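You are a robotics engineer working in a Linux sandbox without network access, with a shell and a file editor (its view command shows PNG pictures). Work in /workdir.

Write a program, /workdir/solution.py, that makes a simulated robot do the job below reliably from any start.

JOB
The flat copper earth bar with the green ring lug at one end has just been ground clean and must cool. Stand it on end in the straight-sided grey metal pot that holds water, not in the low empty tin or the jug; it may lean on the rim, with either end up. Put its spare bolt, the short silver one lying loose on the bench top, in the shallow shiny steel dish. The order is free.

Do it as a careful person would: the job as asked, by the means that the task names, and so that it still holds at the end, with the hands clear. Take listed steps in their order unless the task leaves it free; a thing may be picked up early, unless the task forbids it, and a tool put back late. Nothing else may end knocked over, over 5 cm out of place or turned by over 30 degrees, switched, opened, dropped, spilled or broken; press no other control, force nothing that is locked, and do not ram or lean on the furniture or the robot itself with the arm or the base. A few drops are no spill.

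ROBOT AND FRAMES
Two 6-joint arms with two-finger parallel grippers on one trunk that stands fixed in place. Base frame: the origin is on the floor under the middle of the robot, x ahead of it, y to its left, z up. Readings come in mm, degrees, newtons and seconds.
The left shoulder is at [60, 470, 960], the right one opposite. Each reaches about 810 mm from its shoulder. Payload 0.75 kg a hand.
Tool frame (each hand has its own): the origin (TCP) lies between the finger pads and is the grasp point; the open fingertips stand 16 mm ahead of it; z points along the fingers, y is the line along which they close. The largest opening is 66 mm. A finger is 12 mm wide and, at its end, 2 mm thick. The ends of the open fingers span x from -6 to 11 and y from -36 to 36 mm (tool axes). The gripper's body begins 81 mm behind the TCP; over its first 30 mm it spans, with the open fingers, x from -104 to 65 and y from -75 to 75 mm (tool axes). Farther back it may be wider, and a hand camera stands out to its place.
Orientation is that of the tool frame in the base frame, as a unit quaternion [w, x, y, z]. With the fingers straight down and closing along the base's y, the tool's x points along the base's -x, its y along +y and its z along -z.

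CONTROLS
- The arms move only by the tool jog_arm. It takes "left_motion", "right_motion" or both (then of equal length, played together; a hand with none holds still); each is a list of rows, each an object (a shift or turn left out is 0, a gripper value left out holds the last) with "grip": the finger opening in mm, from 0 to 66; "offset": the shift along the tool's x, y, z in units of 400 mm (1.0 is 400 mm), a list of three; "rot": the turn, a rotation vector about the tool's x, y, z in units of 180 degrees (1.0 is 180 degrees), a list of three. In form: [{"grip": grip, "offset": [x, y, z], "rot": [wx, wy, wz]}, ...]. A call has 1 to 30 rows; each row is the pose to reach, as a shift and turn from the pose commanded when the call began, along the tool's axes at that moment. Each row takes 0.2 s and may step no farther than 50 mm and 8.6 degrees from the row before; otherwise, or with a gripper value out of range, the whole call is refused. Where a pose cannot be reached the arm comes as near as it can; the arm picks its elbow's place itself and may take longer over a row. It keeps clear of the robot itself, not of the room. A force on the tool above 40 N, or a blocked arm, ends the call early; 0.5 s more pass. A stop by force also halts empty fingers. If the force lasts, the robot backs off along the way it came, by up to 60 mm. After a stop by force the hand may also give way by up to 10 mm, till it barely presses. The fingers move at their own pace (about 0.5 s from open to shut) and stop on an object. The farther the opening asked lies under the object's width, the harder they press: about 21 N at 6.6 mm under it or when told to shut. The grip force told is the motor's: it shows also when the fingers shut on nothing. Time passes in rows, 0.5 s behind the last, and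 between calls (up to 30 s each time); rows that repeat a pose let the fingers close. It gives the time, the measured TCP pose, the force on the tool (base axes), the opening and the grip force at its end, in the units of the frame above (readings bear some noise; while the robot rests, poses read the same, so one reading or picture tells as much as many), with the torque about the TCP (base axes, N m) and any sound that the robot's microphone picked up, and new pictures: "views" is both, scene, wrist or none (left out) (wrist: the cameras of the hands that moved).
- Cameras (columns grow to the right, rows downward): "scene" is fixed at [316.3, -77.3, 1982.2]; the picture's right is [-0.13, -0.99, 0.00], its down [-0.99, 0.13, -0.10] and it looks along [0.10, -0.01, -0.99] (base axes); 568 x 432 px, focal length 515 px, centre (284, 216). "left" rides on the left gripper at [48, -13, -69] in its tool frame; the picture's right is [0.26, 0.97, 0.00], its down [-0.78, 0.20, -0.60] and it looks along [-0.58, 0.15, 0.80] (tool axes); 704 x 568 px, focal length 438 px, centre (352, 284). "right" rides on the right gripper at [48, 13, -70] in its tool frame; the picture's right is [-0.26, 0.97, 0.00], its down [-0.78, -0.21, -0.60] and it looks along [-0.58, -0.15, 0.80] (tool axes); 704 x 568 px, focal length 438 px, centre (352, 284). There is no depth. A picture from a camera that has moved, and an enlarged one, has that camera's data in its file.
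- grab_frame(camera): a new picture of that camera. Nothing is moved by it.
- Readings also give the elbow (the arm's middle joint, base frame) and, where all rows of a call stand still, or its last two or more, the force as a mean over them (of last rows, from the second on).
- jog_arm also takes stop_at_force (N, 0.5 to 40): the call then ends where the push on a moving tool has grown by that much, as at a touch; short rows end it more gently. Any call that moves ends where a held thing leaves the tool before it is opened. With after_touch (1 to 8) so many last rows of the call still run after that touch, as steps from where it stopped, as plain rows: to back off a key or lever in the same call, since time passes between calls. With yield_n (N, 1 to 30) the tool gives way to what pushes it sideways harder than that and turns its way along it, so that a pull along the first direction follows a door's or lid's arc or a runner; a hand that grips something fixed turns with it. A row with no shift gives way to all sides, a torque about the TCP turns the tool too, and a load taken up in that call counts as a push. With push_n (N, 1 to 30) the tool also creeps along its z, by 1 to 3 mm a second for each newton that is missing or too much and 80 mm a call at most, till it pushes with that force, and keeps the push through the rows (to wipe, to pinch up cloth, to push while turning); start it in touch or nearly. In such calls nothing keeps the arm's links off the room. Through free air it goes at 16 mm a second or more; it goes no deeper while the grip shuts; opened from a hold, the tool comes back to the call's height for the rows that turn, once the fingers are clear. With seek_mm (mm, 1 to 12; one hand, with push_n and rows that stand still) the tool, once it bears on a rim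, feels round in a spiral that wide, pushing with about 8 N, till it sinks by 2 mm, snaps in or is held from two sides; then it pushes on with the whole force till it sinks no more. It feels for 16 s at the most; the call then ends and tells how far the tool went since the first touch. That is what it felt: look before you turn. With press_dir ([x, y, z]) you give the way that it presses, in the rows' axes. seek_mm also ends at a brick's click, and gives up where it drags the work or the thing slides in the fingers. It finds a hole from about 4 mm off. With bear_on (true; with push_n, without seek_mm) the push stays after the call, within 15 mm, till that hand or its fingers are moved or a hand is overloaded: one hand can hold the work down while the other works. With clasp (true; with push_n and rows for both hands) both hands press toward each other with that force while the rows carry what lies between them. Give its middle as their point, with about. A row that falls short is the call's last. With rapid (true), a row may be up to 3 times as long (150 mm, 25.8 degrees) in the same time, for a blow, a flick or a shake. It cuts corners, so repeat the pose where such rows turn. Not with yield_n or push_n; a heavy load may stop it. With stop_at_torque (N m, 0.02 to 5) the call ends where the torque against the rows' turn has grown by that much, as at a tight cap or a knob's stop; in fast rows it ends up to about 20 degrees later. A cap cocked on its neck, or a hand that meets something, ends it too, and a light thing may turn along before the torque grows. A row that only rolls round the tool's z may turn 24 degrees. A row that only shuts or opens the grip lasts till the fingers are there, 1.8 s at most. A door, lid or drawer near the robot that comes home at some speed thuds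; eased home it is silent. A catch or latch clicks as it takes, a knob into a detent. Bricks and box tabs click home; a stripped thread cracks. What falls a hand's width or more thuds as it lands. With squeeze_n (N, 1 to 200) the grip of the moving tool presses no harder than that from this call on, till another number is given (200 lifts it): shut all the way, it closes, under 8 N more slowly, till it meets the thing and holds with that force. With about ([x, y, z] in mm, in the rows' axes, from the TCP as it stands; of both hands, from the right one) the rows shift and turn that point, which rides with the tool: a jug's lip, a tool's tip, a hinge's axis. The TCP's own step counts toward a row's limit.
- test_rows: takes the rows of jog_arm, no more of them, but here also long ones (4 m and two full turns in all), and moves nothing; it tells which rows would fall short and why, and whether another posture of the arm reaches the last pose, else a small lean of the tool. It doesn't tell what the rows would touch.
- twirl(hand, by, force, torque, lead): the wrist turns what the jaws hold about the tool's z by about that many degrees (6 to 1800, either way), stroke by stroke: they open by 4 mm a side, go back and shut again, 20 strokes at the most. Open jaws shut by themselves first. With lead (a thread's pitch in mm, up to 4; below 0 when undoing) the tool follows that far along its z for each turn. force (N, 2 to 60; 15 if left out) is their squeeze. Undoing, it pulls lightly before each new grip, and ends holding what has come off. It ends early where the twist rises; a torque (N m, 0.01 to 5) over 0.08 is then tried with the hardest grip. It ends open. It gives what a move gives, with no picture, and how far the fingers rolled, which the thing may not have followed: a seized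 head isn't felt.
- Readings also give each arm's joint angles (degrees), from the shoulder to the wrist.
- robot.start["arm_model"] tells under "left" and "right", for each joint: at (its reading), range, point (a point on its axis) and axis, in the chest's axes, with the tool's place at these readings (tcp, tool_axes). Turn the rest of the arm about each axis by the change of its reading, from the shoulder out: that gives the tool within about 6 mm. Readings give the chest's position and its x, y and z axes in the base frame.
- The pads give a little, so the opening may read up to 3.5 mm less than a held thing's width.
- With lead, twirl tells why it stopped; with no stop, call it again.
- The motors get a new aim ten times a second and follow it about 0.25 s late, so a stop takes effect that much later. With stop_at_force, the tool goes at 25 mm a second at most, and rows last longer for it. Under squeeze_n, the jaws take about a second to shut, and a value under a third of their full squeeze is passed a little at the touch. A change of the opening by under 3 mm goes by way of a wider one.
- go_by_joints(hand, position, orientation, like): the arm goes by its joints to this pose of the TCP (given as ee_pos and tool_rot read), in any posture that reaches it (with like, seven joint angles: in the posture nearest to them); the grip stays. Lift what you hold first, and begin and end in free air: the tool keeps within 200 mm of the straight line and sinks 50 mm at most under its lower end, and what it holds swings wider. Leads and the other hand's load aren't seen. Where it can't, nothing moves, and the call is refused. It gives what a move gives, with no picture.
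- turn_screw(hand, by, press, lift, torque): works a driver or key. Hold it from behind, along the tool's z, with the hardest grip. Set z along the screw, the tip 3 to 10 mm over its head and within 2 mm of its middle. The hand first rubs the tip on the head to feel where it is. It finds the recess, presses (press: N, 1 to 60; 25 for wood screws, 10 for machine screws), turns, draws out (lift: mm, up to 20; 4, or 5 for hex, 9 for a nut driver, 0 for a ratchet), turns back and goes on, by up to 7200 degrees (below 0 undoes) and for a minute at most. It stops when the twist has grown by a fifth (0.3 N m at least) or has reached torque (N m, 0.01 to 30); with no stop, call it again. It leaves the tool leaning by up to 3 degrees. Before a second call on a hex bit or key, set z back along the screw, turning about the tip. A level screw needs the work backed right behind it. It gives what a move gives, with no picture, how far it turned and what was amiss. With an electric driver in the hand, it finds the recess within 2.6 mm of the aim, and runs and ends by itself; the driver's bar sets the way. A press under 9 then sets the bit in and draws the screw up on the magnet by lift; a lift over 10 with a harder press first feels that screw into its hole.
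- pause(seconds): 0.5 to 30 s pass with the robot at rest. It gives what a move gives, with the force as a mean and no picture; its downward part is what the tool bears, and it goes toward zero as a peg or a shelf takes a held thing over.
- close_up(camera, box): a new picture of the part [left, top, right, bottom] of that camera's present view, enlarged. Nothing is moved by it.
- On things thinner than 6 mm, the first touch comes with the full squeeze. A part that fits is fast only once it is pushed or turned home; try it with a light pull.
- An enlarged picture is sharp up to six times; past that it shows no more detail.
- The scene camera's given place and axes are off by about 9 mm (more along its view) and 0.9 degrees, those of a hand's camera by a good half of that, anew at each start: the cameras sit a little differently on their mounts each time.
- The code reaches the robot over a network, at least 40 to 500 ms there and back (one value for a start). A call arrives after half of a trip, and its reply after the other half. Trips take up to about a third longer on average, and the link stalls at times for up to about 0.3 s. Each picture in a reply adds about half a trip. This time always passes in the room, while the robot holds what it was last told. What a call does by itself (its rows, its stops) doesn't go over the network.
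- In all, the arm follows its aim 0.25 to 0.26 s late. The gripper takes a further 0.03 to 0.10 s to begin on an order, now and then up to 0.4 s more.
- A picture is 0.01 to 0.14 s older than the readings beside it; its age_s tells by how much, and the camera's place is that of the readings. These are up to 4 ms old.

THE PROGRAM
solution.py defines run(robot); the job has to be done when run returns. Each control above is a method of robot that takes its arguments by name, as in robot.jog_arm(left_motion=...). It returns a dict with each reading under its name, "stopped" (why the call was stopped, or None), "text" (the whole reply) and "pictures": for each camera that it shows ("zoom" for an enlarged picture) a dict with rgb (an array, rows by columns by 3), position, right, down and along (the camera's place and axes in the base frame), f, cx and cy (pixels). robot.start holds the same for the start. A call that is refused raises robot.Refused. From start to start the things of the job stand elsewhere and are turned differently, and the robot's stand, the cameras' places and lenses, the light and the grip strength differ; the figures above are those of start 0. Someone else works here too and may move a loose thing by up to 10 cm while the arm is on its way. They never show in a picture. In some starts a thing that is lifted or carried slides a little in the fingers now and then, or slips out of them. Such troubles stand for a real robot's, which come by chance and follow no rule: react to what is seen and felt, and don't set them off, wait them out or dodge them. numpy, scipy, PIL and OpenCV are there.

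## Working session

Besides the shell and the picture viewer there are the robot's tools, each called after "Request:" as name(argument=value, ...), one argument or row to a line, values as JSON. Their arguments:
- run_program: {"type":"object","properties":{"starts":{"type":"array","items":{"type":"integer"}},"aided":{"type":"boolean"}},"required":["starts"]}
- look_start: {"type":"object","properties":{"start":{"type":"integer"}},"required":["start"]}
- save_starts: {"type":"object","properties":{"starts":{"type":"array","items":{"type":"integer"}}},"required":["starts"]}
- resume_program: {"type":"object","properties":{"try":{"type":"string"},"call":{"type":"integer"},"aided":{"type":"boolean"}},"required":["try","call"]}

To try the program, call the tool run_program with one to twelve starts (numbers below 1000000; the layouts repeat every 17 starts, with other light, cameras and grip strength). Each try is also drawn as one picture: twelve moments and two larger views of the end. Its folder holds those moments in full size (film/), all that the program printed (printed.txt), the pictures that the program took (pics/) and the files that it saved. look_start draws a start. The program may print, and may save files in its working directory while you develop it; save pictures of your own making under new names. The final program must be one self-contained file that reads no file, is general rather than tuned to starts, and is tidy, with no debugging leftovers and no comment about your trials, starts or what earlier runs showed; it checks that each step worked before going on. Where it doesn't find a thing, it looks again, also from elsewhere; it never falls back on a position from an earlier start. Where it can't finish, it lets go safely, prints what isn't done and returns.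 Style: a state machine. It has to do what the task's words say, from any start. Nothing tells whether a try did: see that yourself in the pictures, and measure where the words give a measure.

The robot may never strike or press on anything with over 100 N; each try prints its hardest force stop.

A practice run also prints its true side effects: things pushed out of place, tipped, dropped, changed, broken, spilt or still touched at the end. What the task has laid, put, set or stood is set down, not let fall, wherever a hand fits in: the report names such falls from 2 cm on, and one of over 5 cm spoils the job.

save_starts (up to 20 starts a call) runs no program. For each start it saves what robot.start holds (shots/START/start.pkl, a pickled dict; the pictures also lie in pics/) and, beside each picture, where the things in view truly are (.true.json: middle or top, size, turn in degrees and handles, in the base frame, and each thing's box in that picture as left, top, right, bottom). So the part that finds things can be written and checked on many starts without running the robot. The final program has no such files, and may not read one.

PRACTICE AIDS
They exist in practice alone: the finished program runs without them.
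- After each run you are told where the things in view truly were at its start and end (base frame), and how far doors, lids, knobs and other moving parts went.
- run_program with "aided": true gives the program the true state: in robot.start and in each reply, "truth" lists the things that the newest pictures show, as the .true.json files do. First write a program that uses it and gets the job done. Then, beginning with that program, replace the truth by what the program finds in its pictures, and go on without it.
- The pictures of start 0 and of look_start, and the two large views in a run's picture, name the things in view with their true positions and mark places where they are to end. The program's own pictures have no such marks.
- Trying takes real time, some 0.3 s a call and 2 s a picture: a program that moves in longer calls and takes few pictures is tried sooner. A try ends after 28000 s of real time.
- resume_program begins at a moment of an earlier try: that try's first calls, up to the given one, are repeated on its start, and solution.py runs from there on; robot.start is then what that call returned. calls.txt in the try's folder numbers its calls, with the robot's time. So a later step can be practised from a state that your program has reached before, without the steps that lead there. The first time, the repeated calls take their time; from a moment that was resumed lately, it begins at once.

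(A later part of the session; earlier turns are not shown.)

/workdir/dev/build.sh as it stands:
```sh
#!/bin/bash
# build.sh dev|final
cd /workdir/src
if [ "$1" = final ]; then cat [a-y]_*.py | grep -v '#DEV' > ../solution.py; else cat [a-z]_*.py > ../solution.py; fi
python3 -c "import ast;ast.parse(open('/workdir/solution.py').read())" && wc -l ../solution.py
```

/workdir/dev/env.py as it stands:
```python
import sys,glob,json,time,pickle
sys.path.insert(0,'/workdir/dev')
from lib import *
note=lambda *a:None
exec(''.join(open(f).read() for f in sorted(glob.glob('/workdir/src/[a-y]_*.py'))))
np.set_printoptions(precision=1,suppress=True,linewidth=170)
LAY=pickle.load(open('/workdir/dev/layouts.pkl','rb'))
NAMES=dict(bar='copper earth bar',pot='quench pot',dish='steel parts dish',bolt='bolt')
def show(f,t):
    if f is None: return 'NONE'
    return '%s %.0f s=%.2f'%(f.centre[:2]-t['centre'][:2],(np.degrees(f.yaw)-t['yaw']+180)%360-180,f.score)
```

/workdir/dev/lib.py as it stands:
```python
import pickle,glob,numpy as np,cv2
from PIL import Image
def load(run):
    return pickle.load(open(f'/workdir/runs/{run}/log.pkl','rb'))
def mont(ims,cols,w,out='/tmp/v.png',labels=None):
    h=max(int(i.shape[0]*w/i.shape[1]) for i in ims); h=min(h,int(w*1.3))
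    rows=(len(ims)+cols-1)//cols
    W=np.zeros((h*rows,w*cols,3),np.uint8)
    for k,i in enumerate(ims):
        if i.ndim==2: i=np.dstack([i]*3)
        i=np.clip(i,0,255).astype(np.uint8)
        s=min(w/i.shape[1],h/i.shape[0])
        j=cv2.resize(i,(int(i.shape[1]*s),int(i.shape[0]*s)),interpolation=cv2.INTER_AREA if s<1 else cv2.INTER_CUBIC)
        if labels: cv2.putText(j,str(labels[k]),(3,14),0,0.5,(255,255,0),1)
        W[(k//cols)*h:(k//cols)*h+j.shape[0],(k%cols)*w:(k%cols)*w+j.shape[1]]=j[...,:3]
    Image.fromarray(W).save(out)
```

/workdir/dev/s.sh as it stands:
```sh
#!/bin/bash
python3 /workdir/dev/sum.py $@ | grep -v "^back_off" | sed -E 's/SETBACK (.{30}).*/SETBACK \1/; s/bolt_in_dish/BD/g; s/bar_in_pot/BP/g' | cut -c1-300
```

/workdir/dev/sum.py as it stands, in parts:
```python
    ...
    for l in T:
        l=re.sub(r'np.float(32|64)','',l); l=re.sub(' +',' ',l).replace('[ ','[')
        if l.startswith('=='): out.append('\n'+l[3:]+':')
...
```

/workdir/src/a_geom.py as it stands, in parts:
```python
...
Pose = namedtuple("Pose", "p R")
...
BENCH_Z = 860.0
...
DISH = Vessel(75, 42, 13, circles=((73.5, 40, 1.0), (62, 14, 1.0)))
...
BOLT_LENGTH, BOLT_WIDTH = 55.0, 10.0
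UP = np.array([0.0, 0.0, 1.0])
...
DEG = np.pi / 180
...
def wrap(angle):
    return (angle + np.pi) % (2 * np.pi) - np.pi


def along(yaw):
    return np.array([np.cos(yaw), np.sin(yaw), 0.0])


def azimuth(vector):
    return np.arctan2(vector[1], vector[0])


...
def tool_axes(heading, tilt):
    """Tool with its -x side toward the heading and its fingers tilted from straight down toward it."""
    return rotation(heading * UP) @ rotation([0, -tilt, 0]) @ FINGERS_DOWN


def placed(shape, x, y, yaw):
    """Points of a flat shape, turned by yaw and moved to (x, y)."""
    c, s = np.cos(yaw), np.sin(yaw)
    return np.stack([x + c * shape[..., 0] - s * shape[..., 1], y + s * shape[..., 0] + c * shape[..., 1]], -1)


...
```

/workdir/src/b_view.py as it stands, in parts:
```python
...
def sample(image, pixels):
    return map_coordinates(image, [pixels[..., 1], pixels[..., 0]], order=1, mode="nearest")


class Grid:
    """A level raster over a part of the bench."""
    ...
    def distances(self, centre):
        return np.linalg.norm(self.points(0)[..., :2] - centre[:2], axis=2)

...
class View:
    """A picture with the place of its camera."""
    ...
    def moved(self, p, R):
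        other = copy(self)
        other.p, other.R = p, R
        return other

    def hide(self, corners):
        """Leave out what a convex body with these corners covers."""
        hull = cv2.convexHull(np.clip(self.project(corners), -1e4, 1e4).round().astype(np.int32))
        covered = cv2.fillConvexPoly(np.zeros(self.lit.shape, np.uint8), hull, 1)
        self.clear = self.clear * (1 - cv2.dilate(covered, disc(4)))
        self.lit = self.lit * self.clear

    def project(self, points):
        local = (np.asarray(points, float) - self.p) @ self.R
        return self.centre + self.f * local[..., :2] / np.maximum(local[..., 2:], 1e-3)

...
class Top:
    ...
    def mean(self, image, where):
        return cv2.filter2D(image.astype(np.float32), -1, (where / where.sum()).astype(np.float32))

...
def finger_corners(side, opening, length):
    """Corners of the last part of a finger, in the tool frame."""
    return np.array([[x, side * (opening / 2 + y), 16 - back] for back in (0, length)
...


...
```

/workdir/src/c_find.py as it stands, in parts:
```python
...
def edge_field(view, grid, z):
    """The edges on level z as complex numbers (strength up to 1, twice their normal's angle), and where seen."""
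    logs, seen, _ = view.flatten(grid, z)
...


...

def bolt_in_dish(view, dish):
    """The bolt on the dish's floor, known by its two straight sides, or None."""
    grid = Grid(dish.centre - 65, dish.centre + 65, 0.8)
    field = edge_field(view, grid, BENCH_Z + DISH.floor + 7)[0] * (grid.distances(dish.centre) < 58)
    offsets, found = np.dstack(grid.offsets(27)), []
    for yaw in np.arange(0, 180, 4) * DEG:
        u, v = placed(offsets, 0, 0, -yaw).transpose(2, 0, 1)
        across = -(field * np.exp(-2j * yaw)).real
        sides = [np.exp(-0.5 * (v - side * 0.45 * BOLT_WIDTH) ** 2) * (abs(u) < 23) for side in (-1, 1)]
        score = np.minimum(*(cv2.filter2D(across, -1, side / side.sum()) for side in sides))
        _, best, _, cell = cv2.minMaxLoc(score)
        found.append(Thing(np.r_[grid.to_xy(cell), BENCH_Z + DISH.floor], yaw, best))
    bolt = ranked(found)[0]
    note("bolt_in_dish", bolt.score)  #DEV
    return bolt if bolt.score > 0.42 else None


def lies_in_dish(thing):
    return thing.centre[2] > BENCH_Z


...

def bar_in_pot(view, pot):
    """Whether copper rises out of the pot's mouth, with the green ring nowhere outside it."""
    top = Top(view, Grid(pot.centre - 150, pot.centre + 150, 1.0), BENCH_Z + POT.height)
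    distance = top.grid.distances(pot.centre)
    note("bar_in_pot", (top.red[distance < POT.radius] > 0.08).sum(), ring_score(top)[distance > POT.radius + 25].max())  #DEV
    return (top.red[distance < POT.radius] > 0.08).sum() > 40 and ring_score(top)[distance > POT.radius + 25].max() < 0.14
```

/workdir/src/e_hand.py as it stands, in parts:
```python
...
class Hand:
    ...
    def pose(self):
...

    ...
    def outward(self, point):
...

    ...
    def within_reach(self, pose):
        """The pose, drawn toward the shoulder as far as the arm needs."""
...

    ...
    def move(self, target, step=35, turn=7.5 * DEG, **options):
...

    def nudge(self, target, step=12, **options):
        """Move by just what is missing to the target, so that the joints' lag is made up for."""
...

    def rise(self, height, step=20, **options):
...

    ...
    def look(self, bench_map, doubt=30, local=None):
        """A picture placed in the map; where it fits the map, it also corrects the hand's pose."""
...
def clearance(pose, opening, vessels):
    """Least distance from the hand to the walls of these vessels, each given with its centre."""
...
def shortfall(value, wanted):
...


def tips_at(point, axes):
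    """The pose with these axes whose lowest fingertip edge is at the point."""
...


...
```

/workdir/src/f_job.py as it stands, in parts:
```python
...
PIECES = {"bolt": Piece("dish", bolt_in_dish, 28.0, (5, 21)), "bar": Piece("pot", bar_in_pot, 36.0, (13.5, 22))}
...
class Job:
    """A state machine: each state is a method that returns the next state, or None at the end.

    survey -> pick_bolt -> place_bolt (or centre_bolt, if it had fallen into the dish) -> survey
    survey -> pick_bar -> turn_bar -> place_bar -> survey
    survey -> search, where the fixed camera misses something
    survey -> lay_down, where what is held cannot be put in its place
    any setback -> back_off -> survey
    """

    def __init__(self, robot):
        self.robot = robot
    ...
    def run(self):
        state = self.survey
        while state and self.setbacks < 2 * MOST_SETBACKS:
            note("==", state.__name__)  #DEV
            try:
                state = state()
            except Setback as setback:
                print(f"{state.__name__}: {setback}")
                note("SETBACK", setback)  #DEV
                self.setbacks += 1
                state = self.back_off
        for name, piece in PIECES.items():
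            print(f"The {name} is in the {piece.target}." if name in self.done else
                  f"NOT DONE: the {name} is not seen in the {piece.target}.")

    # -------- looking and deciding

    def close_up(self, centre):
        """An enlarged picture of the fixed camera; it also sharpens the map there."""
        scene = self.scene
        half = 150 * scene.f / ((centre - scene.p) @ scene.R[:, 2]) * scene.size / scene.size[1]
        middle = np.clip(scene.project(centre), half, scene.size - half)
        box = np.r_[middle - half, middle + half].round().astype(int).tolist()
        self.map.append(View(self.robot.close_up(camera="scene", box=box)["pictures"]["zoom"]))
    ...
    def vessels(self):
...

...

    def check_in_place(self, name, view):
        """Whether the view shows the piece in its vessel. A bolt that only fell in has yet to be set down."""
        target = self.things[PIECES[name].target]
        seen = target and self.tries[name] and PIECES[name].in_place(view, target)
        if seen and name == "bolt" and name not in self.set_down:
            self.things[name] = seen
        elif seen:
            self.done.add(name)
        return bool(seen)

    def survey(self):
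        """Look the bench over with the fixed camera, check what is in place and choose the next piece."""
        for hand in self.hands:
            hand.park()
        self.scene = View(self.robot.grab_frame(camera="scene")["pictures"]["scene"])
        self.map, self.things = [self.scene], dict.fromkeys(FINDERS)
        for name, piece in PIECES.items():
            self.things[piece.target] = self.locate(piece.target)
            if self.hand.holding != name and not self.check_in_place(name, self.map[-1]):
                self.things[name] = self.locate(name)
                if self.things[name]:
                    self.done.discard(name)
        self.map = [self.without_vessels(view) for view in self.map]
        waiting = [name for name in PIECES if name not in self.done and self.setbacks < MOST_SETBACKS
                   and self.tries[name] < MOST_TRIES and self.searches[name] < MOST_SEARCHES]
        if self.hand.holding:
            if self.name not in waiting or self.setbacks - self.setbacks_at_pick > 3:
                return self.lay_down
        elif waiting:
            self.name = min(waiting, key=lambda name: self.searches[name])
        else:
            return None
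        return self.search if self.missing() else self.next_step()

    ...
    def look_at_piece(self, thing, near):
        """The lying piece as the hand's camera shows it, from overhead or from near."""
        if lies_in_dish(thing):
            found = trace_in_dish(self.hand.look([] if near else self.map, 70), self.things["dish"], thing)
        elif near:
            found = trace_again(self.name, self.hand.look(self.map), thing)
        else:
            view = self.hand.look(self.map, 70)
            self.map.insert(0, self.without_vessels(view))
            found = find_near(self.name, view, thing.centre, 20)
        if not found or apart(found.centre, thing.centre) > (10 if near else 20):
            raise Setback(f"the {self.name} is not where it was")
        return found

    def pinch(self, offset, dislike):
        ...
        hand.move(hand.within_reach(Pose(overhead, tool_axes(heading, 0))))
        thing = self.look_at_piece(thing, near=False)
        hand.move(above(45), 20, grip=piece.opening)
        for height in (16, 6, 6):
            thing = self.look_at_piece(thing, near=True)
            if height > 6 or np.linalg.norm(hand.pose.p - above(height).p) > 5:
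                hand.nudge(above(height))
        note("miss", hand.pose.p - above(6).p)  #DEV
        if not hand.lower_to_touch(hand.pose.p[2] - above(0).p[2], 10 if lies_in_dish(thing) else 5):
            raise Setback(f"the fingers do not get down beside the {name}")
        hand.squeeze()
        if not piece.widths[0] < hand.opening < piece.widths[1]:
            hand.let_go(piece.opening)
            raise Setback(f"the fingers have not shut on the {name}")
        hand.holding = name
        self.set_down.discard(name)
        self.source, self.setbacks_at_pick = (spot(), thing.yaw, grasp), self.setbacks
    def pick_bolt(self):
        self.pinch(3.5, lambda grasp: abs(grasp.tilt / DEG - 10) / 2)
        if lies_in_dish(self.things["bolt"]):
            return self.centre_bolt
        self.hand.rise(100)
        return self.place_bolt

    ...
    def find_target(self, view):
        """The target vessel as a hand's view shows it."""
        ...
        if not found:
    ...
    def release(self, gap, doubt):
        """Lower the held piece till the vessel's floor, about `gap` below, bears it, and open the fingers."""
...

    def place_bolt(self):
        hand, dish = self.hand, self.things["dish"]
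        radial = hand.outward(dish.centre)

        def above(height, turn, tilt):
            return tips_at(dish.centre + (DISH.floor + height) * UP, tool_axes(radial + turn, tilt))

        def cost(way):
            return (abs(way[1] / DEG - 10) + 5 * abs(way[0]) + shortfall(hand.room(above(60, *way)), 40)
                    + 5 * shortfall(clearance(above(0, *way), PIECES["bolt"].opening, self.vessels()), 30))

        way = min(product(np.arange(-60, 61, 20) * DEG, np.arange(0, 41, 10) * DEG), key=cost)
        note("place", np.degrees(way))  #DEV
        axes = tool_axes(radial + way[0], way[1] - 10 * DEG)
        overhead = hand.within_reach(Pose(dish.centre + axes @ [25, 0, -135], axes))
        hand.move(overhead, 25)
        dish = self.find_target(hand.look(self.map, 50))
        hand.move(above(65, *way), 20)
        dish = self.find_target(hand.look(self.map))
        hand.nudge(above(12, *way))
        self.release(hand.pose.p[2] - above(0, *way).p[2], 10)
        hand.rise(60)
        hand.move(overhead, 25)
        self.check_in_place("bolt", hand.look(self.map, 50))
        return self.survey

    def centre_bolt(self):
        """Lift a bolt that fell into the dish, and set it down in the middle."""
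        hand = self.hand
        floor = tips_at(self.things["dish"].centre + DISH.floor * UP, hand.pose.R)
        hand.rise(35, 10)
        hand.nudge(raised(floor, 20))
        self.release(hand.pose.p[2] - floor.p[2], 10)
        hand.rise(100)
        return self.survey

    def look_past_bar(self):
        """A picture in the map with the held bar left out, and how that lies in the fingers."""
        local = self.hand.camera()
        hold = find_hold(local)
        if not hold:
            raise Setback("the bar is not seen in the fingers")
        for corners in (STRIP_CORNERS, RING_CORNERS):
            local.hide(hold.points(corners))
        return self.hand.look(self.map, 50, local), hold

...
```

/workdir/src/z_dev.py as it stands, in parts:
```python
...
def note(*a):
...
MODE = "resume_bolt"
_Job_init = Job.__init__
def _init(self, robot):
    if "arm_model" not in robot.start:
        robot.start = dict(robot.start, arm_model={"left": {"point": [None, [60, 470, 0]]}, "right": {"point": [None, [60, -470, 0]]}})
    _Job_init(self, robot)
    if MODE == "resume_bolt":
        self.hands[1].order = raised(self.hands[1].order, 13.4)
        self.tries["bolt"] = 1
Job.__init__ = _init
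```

```bash
cd /workdir; python3 - <<'E'
import re
def sub(f,a,b):
    s=open(f).read(); assert s.count(a)==1,(f,a,s.count(a)); open(f,'w').write(s.replace(a,b))
J='src/f_job.py'
sub(J,'''        if lies_in_dish(self.things["bolt"]):
            return self.centre_bolt
''','')
s=open(J).read(); a=s.index('    def centre_bolt'); b=s.index('    def look_past_bar'); open(J,'w').write(s[:a]+s[b:])
sub(J,' (or centre_bolt, if it had fallen into the dish)','')
sub('src/z_dev.py','13.4','8.2')
E
dev/build.sh dev
```

```text
1209 ../solution.py
```

Request:
resume_program(
  try="018_start45",
  call=25,
  aided=true,
)

```text
start 45: the program ran to its end; ended at 279 s after 130 calls; force stops 0; side effects: bolt was dropped, not set down; bolt was let fall 8 cm into its place; picture: runs/024_start45/film.png
truly, at the start (base frame, mm): copper earth bar middle [433.0, 237.0, 862.0], turned 140.0 degrees; quench pot middle [379.0, 43.0, 910.0], turned 89.0 degrees; bolt middle [422.0, -375.0, 868.0], turned 22.0 degrees; steel parts dish middle [368.0, -223.0, 881.0], turned -127.0 degrees; stone cover middle [325.0, 667.0, 975.0], turned to 0.0 degrees (shut 0.0, open 85.0); plaited rope middle [471.0, 758.0, 971.0]; sanding block middle [575.0, -175.0, 875.0], turned -32.0 degrees; plaited rope middle [582.0, 684.0, 949.0]; plaited rope middle [500.0, 785.0, 986.0]; plaited rope middle [476.0, 804.0, 982.0]; steel base plate middle [610.0, -295.0, 865.0], turned -90.0 degrees; bit case lid middle [581.0, 763.0, 991.0], turned to -0.0 degrees (shut 0.0, open 110.0); upturned wooden box middle [509.0, 779.0, 910.0], turned -90.0 degrees; pliers handle middle [575.0, 779.0, 1004.0], turned to 0.0 degrees (shut 0.0, open 30.0); bit case middle [579.0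, 763.0, 973.0], turned -82.0 degrees
truly, at the end (base frame, mm): copper earth bar middle [346.0, 64.0, 949.0], turned -28.0 degrees; quench pot middle [379.0, 43.0, 910.0], turned 89.0 degrees; bolt middle [380.0, -218.0, 881.0], turned -138.0 degrees; steel parts dish middle [368.0, -223.0, 881.0], turned -127.0 degrees; stone cover middle [325.0, 667.0, 975.0], turned to 0.0 degrees (shut 0.0, open 85.0); vice jaw middle [258.0, -685.0, 930.0], slid to 0.0 (shut 0.0, open 80.0); plaited rope middle [582.0, 684.0, 949.0]; upturned wooden box middle [509.0, 779.0, 910.0], turned -90.0 degrees
truly, parts that move: stone cover turns from 0 (shut) to 85 (open) degrees: 0 at the start, 0 to 0 on the way, 0 at the end; bit case lid turns from 0 (shut) to 110 (open) degrees: -0 at the start, -0 to -0 on the way, -0 at the end; pliers handle turns from 0 (shut) to 30 (open) degrees: 0 at the start, 0 to 0 on the way, 0 at the end; vice jaw slides from 0 (shut) to 80 (open) mm: 0 at the start, 0 to 0 on the way, 0 at the end; vice screw bar turns from 0 (shut) to 200 (open) degrees: 0 at the start, 0 to 0 on the way, 0 at the end; grinder drawer slides from 0 (shut) to 320 (open) mm: 0 at the start, 0 to 0 on the way, 0 at the end; jack release valve turns from 0 (shut) to 180 (open) degrees: 0 at the start, 0 to 0 on the way, 0 at the end; jack pump lever turns from -8 (shut) to 40 (open) degrees: -0 at the start, -0 to -0 on the way, -0 at the end
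pick_bar: the bar has slipped out of the fingers
The bolt is in the dish.
The bar is in the pot.
```

```bash
cd /workdir; dev/s.sh 024 | head -8; grep -E "^ +\[[0-9]+\] (r|pic)|==|touch|miss" runs/024_start45/trace.txt | sed -E 's/np.float(32|64)//g; s/ +/ /g; s/ q=\[[^]]*\]//' | cut -c1-130 | sed -n 16,48p
```

```text
#### 024_start45
survey: dish=0.65 BD 0.69 pot=0.78 bar=0.86 
pick_bolt: grasp [180. 10.] 109.46 22.21 BD 0.93 UNSURE BD 0.93 UNSURE BD 0.94 UNSURE BD 0.95 miss [0.5 -0.3 -0.6] touch 4.64 
place_bolt: place [0. 10.] dish=0.54 dish=0.46 touch 3.91 BD 0.71 
survey: dish=0.66 BD 0.69 pot=0.78 bar=0.86 
pick_bar: grasp [180. -10.] 62.94 65.67 bar=0.84 a0.83 a0.83 a0.86 miss [-0.7 -1.2 0.1] touch 5.57 [72]!['stopped in row 13 (left hand): the held thing left the tool; the commanded pose is now the measured one'] SETBACK the bar has slipped out of the
survey: dish=0.65 BD 0.68 pot=0.78 BP 0 0.0 bar=0.86 
pick_bar: grasp [180. -10.] 65.43 62.34 bar=0.84 a0.83 a0.83 a0.84 miss [1.6 -0.4 0.6] touch 5.77 
 [17] r t=74 p=[ 389.2 -226.6 895.2] lag=[ 5.8 -2.7 3.2] F=[0.8, 1.2, 11.3] w=27.9 
 [18] r t=75 p=[ 389.3 -226.6 895.1] lag=[ 5.9 -2.7 5.1] F=[3.6, 2.6, 15.7] w=27.9 
 [19] r t=76 p=[ 389.4 -226.6 895. ] lag=[ 6. -2.7 7. ] F=[4.2, 4.4, 19.5] w=27.9 
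 [20] r t=77 p=[ 389.3 -226.6 895.1] lag=[ 5.9 -2.7 0.1] F=[-2.1, -0.8, 6.3] w=27.9 
touch 4.64
 [21] r t=78 p=[ 389.3 -226.6 895.3] lag=[ 5.9 -2.7 0.3] F=[0.5, 1.3, 6.3] w=8.7 
 [22] r t=80 p=[ 390.8 -229.2 978. ] lag=[ 1.5 -2.6 -17.3] F=[-0.1, -0.1, -9.5] w=8.6 
== place_bolt
 [23] r t=85 p=[ 355.3 -226.2 983.7] lag=[ 2.3 -1.2 -11.3] F=[13.6, 11.4, 2.2] w=8.6 
 [24] pic ['right'] [('bolt', [350.0, -243.0, 969.0], -138.0, 56, [953.0, 985.0])]
 [26] r t=88 p=[ 378.5 -208.3 958.1] lag=[ 3.6 -3.2 2.8] F=[1.1, 0.6, 6.2] w=8.6 
 [27] pic ['right'] [('bolt', [375.0, -223.0, 944.0], -137.0, 55, [932.0, 957.0])]
 [29] r t=92 p=[ 380.8 -204.6 902.4] lag=[ 4.5 -2.5 2.1] F=[0.0, 0.3, 5.1] w=8.6 
 [30] r t=94 p=[ 380.6 -204.6 899.6] lag=[ 4.3 -2.5 1.3] F=[-0.8, 0.8, 5.2] w=8.6 
 [31] r t=95 p=[ 381.1 -204.4 898.7] lag=[ 4.8 -2.3 2.4] F=[1.2, 1.8, 6.6] w=8.6 
 [32] r t=96 p=[ 381.3 -204.4 896. ] lag=[ 5. -2.3 1.7] F=[1.0, 2.1, 7.4] w=8.6 
 [33] r t=97 p=[ 381.5 -204.3 894.8] lag=[ 5.2 -2.2 2.5] F=[-1.9, 0.1, 8.1] w=8.6 
 [34] r t=98 p=[ 382. -203.9 894.6] lag=[ 5.7 -1.8 4.3] F=[0.5, 1.2, 8.7] w=8.6 
 [35] r t=99 p=[ 382.6 -203.2 894.2] lag=[ 6.3 -1.1 5.9] F=[1.7, 1.4, 13.7] w=8.6 
 [36] r t=100 p=[ 383.3 -202.4 894.2] lag=[ 7. -0.3 7.9] F=[0.3, 1.6, 15.8] w=8.6 
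 [37] r t=101 p=[ 383.1 -202.5 894.2] lag=[ 6.8 -0.4 0.9] F=[-2.2, 0.5, 3.3] w=8.6 
touch 3.91
 [38] r t=103 p=[ 383. -202.6 894.3] lag=[ 6.7 -0.5 1. ] F=[-2.0, -0.5, -0.2] w=28.2 
 [39] r t=105 p=[ 381.8 -208.6 936.6] lag=[ -1.2 -6. -17.7] F=[2.2, -0.7, -9.8] w=28.2 
 [40] r t=106 p=[ 353.7 -228.7 978. ] lag=[ 0.7 -3.7 -17. ] F=[1.0, -0.6, -9.6] w=28.2 
 [41] pic ['right'] [('bolt', [380.0, -218.0, 881.0], -138.0, 60, [869.0, 894.0])]
== survey
 [43] r t=111 p=[ 285. -472.3 1153.5] lag=[ 0.4 1.1 -8.7] F=[1.3, 0.7, -8.3] w=65.8 
 [44] pic ['scene'] [('bolt', [380.0, -218.0, 881.0], -138.0, 60, [869.0, 894.0])]
 [45] pic ['zoom'] [('bolt', [380.0, -218.0, 881.0], -138.0, 60, [869.0, 894.0])]
 [46] pic ['zoom'] [('bolt', [380.0, -218.0, 881.0], -138.0, 60, [869.0, 894.0])]
 [47] pic ['zoom'] [('bolt', [380.0, -218.0, 881.0], -138.0, 60, [869.0, 894.0])]
== pick_bar
```

```bash
cd /workdir/dev; python3 - <<'E'
from env import *
print(type(LAY), len(LAY))
it=LAY.items() if isinstance(LAY,dict) else enumerate(LAY)
for k,l in it:
    d=l if isinstance(l,dict) else {t['name']:t for t in l}
    g=lambda n:np.array(d[NAMES[n]]['centre'][:2])
    b,di,p,ba=g('bolt'),g('dish'),g('pot'),g('bar')
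    near=[(n[:14],np.round(np.array(t['centre'][:2])-di),t['foot_top_z'][1]-860) for n,t in d.items() if n not in NAMES.values() and np.linalg.norm(np.array(t['centre'][:2])-di)<230 and 'foot_top_z' in t and t['foot_top_z'][1]>880]
    print(k,'bolt',b,'dish',di,'pot',p,'d(b,d)=%.0f az=%.0f'%(np.linalg.norm(b-di),np.degrees(azimuth(di-b))),'d(d,p)=%.0f'%np.linalg.norm(p-di),near)
E
```

```text
<class 'dict'> 17
0 bolt [ 558. -374.] dish [ 450. -179.] pot [419. 110.] d(b,d)=223 az=119 d(d,p)=291 []
1 bolt [ 442. -196.] dish [508. -70.] pot [562. 137.] d(b,d)=142 az=62 d(d,p)=214 []
2 bolt [ 482. -366.] dish [ 470. -163.] pot [549. 103.] d(b,d)=203 az=93 d(d,p)=277 []
3 bolt [ 454. -349.] dish [502. -61.] pot [431. 102.] d(b,d)=292 az=81 d(d,p)=178 []
4 bolt [ 434. -267.] dish [ 373. -125.] pot [346.  72.] d(b,d)=155 az=113 d(d,p)=199 []
5 bolt [ 418. -252.] dish [ 447. -136.] pot [396. 110.] d(b,d)=120 az=76 d(d,p)=251 []
6 bolt [ 514. -375.] dish [ 398. -220.] pot [435.  54.] d(b,d)=194 az=127 d(d,p)=276 []
7 bolt [ 509. -392.] dish [ 465. -148.] pot [363.   6.] d(b,d)=248 az=100 d(d,p)=185 [('sanding block', array([160.,  23.]), 30.0)]
8 bolt [ 399. -288.] dish [407. -32.] pot [374. 223.] d(b,d)=256 az=88 d(d,p)=257 [('sanding block', array([218.,   7.]), 30.0)]
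9 bolt [ 423. -267.] dish [435. -39.] pot [507. 187.] d(b,d)=228 az=87 d(d,p)=237 []
10 bolt [ 354. -245.] dish [420. -87.] pot [347. 166.] d(b,d)=171 az=67 d(d,p)=263 [('sanding block', array([205.,  12.]), 30.0)]
11 bolt [ 422. -375.] dish [ 368. -223.] pot [379.  43.] d(b,d)=161 az=110 d(d,p)=266 [('sanding block', array([207.,  48.]), 30.0)]
12 bolt [ 437. -371.] dish [ 416. -124.] pot [513.  94.] d(b,d)=248 az=95 d(d,p)=239 [('sanding block', array([209.,  49.]), 30.0)]
13 bolt [ 443. -212.] dish [428. -82.] pot [460.  76.] d(b,d)=131 az=97 d(d,p)=161 []
14 bolt [ 399. -272.] dish [395. -80.] pot [440. 106.] d(b,d)=192 az=91 d(d,p)=191 []
15 bolt [ 419. -411.] dish [ 492. -175.] pot [467.   4.] d(b,d)=247 az=73 d(d,p)=181 []
16 bolt [ 601. -399.] dish [ 511. -162.] pot [401.  34.] d(b,d)=254 az=111 d(d,p)=225 []
```

```bash
cd /workdir; dev/s.sh 012 015 018 019 | grep -E "^(####|place_bolt)" | sed -E 's/\[[0-9]+\]!\[[^]]*\]//g; s/place_bolt: place//' | tr '\n' ' ' | sed 's/####/\n/g' | cut -c1-200
```

```text
 012_start2  [0. 10.] dish=0.36 UNSURE dish=0.24 touch -9.53 UNSURE BD 0.59  
 012_start34  [0. 10.] dish=0.39 dish=0.52 touch 0.15 BD 0.74  
 012_start35  [0. 20.] dish=0.6 dish=0.45 touch 1.2 BD 0.68  
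 012_start37  [0. 20.] dish=0.6 dish=0.34 touch 4.7 BD 0.82  
 012_start38  [0. 10.] dish=0.77 dish=0.59 touch 1.29 BD 0.62  
 012_start39  [0. 10.] dish=0.11 SETBACK the dish is not where it was   [0. 20.] dish=0.53 dish=0.44 touch 6.92 BD 0.7  
 015_start40  [0. 10.] dish=0.73 dish=0.61 touch 0.16 BD 0.79  
 015_start41  [0. 10.] dish=0.57 dish=0.49 touch 1.74 BD 0.89  
 015_start42  [0. 10.]  dish=0.6  dish=0.47    [73]!['stops so far: 1,  
 015_start44  [0. 10.] dish=0.61 dish=0.51 touch 3.38 BD 0.67  
 015_start46  [0. 10.] dish=0.55 dish=0.44 touch 9.65 BD 0.81  
 015_start47  [0. 10.] dish=0.58 dish=0.53 touch 3.28 BD 0.7  
 015_start48  [0. 10.] dish=0.56 dish=0.42 touch 5.73 BD 0.67  
 015_start50  [0. 10.] dish=0.62 dish=0.53 touch -0.37 BD 0.76  
 018_start43  [0. 10.] dish=0.62 dish=0.5 touch 6.03 BD 0.71  
 018_start45  [0. 10.] SETBACK the bolt has slipped out of th 
 018_start49  [0. 10.] dish=0.65 dish=0.6 touch 5.08 BD 0.87  
 018_start52  [0. 20.] dish=0.6 dish=0.53 touch 0.52 BD 0.68  
 018_start53  [0. 10.] dish=0.64 dish=0.51 touch 8.68 BD 0.75  
 018_start58  [0. 10.] dish=0.58 dish=0.47 touch 5.98 BD 0.78  
 018_start59  [0. 10.] dish=0.57 dish=0.45 touch 6.77 BD 0.66  
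 018_start63  [0. 10.] dish=0.56 dish=0.55 touch 6.01 BD 0.79  
 019_start45  [0. 10.] dish=0.55 dish=0.46 touch 5.48 BD 0.68  
```

```bash
cd /workdir/dev; cat > t_vis.py <<'E'
from env import *
def cam(side):
    s=1 if side=='right' else -1
    v=View(dict(rgb=np.full((568,704,3),200,np.uint8),f=438,cx=352,cy=284,position=[48,13*s,-70],right=[-0.26*s,0.97,0],down=[-0.78,-0.21*s,-0.6],along=[-0.58,-0.15*s,0.8]))
    for k in (-1,1): v.hide(finger_corners(k,8.5,65))
    return v
L=cam('right')
def vis(pose):
    v=L.moved(pose.p+pose.R@L.p,pose.R@L.R); out=[]
    for r,z,_ in DISH.circles:
        px=v.project([r*along(a)+(860+z)*UP for a in np.arange(0,360,5)*DEG])
        ok=(px>3).all(1)&(px<v.size-3).all(1)
        out.append((ok*sample(v.clear,px)).mean())
    return np.mean(out)
for r,h in ((105,100),(105,125),(120,100),(120,125)):
    for tilt in (-10,0,10,20):
        print(r,h,tilt,' '.join('%d:%.2f'%(d,vis(tips_at(np.array([-r,0,860+h]),tool_axes(d*DEG,tilt*DEG)))) for d in range(-120,121,20)))
print('inside')
for h in (78,57):
    for tilt in (-20,-10,0,10,20):
        print(h,tilt,' '.join('%d:%.2f'%(b,vis(tips_at(np.array([-b,0,860+h]),tool_axes(0,tilt*DEG)))) for b in (-20,0,20,30)))
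E
python3 t_vis.py
```

```text
105 100 -10 -120:0.31 -100:0.35 -80:0.22 -60:0.25 -40:0.32 -20:0.41 0:0.16 20:0.15 40:0.40 60:0.47 80:0.44 100:0.40 120:0.42
105 100 0 -120:0.26 -100:0.32 -80:0.33 -60:0.27 -40:0.37 -20:0.50 0:0.22 20:0.24 40:0.49 60:0.49 80:0.41 100:0.40 120:0.35
105 100 10 -120:0.14 -100:0.28 -80:0.38 -60:0.36 -40:0.47 -20:0.56 0:0.45 20:0.46 40:0.56 60:0.49 80:0.47 100:0.40 120:0.29
105 100 20 -120:0.08 -100:0.24 -80:0.37 -60:0.44 -40:0.50 -20:0.62 0:0.58 20:0.58 40:0.64 60:0.56 80:0.47 100:0.37 120:0.24
105 125 -10 -120:0.35 -100:0.40 -80:0.31 -60:0.36 -40:0.35 -20:0.45 0:0.15 20:0.14 40:0.43 60:0.51 80:0.53 100:0.59 120:0.49
105 125 0 -120:0.27 -100:0.35 -80:0.41 -60:0.37 -40:0.45 -20:0.54 0:0.35 20:0.33 40:0.52 60:0.60 80:0.60 100:0.52 120:0.38
105 125 10 -120:0.10 -100:0.29 -80:0.40 -60:0.47 -40:0.61 -20:0.62 0:0.53 20:0.54 40:0.60 60:0.63 80:0.51 100:0.42 120:0.30
105 125 20 -120:0.00 -100:0.19 -80:0.37 -60:0.53 -40:0.61 -20:0.73 0:0.66 20:0.66 40:0.73 60:0.77 80:0.51 100:0.36 120:0.22
120 100 -10 -120:0.25 -100:0.30 -80:0.24 -60:0.22 -40:0.21 -20:0.31 0:0.19 20:0.17 40:0.40 60:0.35 80:0.34 100:0.45 120:0.39
120 100 0 -120:0.18 -100:0.26 -80:0.32 -60:0.27 -40:0.33 -20:0.49 0:0.14 20:0.13 40:0.52 60:0.40 80:0.37 100:0.44 120:0.31
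120 100 10 -120:0.06 -100:0.23 -80:0.35 -60:0.38 -40:0.44 -20:0.55 0:0.31 20:0.33 40:0.59 60:0.48 80:0.49 100:0.38 120:0.25
120 100 20 -120:0.00 -100:0.18 -80:0.33 -60:0.42 -40:0.57 -20:0.64 0:0.50 20:0.51 40:0.65 60:0.49 80:0.50 100:0.34 120:0.19
120 125 -10 -120:0.29 -100:0.34 -80:0.35 -60:0.29 -40:0.31 -20:0.38 0:0.17 20:0.16 40:0.43 60:0.42 80:0.51 100:0.57 120:0.43
120 125 0 -120:0.20 -100:0.30 -80:0.42 -60:0.38 -40:0.42 -20:0.52 0:0.19 20:0.20 40:0.54 60:0.53 80:0.53 100:0.49 120:0.34
120 125 10 -120:0.05 -100:0.24 -80:0.37 -60:0.44 -40:0.56 -20:0.61 0:0.46 20:0.47 40:0.64 60:0.58 80:0.54 100:0.40 120:0.25
120 125 20 -120:0.00 -100:0.10 -80:0.33 -60:0.50 -40:0.65 -20:0.69 0:0.62 20:0.60 40:0.71 60:0.75 80:0.51 100:0.33 120:0.19
inside
78 -20 -20:0.44 0:0.55 20:0.59 30:0.55
78 -10 -20:0.42 0:0.46 20:0.56 30:0.58
78 0 -20:0.39 0:0.42 20:0.48 30:0.57
78 10 -20:0.43 0:0.43 20:0.45 30:0.48
78 20 -20:0.41 0:0.47 20:0.47 30:0.49
57 -20 -20:0.41 0:0.46 20:0.53 30:0.54
57 -10 -20:0.39 0:0.42 20:0.53 30:0.57
57 0 -20:0.35 0:0.40 20:0.46 30:0.56
57 10 -20:0.35 0:0.38 20:0.45 30:0.48
57 20 -20:0.39 0:0.39 20:0.46 30:0.50
```

```bash
cd /workdir; python3 - <<'E'
def sub(f,a,b):
    s=open(f).read(); assert s.count(a)==1,(f,a,s.count(a)); open(f,'w').write(s.replace(a,b))
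def cut(f,a,b,new=''):
    s=open(f).read(); i=s.index(a); j=s.index(b,i); open(f,'w').write(s[:i]+new+s[j:])
J,C='src/f_job.py','src/c_find.py'
cut(C,'def lies_in_dish','def bar_in_pot')
cut(C,'def bolt_in_dish','def bar_in_pot','''def bolt_in_dish(view, dish):
    """Whether the bolt's two straight sides show on the dish's floor."""
    grid = Grid(dish.centre - 65, dish.centre + 65, 0.8)
    field = edge_field(view, grid, BENCH_Z + DISH.floor + 7)[0] * (grid.distances(dish.centre) < 58)
    offsets, best = np.dstack(grid.offsets(27)), 0
    for yaw in np.arange(0, 180, 4) * DEG:
        u, v = placed(offsets, 0, 0, -yaw).transpose(2, 0, 1)
        across = -(field * np.exp(-2j * yaw)).real
        sides = [np.exp(-0.5 * (v - side * 0.45 * BOLT_WIDTH) ** 2) * (abs(u) < 23) for side in (-1, 1)]
        best = max(best, np.minimum(*(cv2.filter2D(across, -1, side / side.sum()) for side in sides)).max())
    note("bolt_in_dish", best)  #DEV
    return best > 0.42


''')
cut(J,'        if lies_in_dish(thing):','            found = trace_again','        if near:\n')
sub(J,'10 if lies_in_dish(thing) else 5','5')
cut(J,'    def check_in_place','    def survey','''    def check_in_place(self, name, view):
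        """Whether the view shows a piece that has been handled in its vessel."""
        target = self.things[PIECES[name].target]
        seen = bool(target and self.tries[name] and PIECES[name].in_place(view, target))
        if seen:
            self.done.add(name)
        return seen

''')
cut(J,'        for name, piece in PIECES.items():\n            print(','    # -------- looking','''        for name, piece in PIECES.items():
            if name not in self.done:
                print(f"NOT DONE: the {name} is not seen in the {piece.target}.")
            elif name not in self.set_down:
                print(f"NOT DONE AS ASKED: the {name} is in the {piece.target}, but it fell in and was not set down.")
            else:
                print(f"The {name} is in the {piece.target}.")

''')
cut(J,'    def place_bolt','    def look_past_bar','''    def place_bolt(self):
        """Look at the dish from beside it, then come in low over its rim and set the bolt down."""
        hand, dish = self.hand, self.things["dish"]
        approach = azimuth(dish.centre - hand.pose.p)

        def at(short, height, heading, tilt):
            point = dish.centre - short * along(approach) + (DISH.floor + height) * UP
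            return tips_at(point, tool_axes(heading, tilt))

        def cost(way):
            poses = at(105, 112, way[0], 20 * DEG), at(0, 0, *way)
            free = min(clearance(pose, PIECES["bolt"].opening, self.vessels()) for pose in poses)
            return (abs(way[1] / DEG - 10) + 5 * abs(wrap(way[0] - hand.outward(dish.centre)))
                    + shortfall(min(map(hand.room, poses)), 40) + 5 * shortfall(free, 25))

        heading, tilt = min(product(approach + np.arange(-40, 41, 20) * DEG, np.arange(0, 31, 10) * DEG), key=cost)
        note("place", np.degrees([heading - approach, tilt]), cost((heading, tilt)))  #DEV
        hand.move(at(105, 112, heading, 20 * DEG), 25)
        dish = self.find_target(hand.look(self.map, 50))
        hand.move(at(15, 42, heading, tilt), 20)
        dish = self.find_target(hand.look(self.map))
        hand.nudge(at(0, 14, heading, tilt))
        self.release(hand.pose.p[2] - at(0, 0, heading, tilt).p[2], 10)
        hand.rise(60)
        axes = tool_axes(heading, tilt - 10 * DEG)
        hand.move(hand.within_reach(Pose(dish.centre + axes @ [25, 0, -135], axes)), 25)
        self.check_in_place("bolt", hand.look(self.map, 50))
        return self.survey

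''')
cut('src/z_dev.py','MODE = ','_Job_init = ','MODE = "bolt_only"\n')
cut('src/z_dev.py','    if MODE == "resume_bolt"','Job.__init__ = _init','''    if MODE == "bolt_only":
        self.searches["bar"] = 99
''')
E
dev/build.sh dev; sed -n '/def look_at_piece/,/def pinch/p' src/f_job.py
```

```text
1195 ../solution.py
    def look_at_piece(self, thing, near):
        """The lying piece as the hand's camera shows it, from overhead or from near."""
        if near:
            found = trace_again(self.name, self.hand.look(self.map), thing)
        else:
            view = self.hand.look(self.map, 70)
            self.map.insert(0, self.without_vessels(view))
            found = find_near(self.name, view, thing.centre, 20)
        if not found or apart(found.centre, thing.centre) > (10 if near else 20):
            raise Setback(f"the {self.name} is not where it was")
        return found

    def pinch(self, offset, dislike):
```

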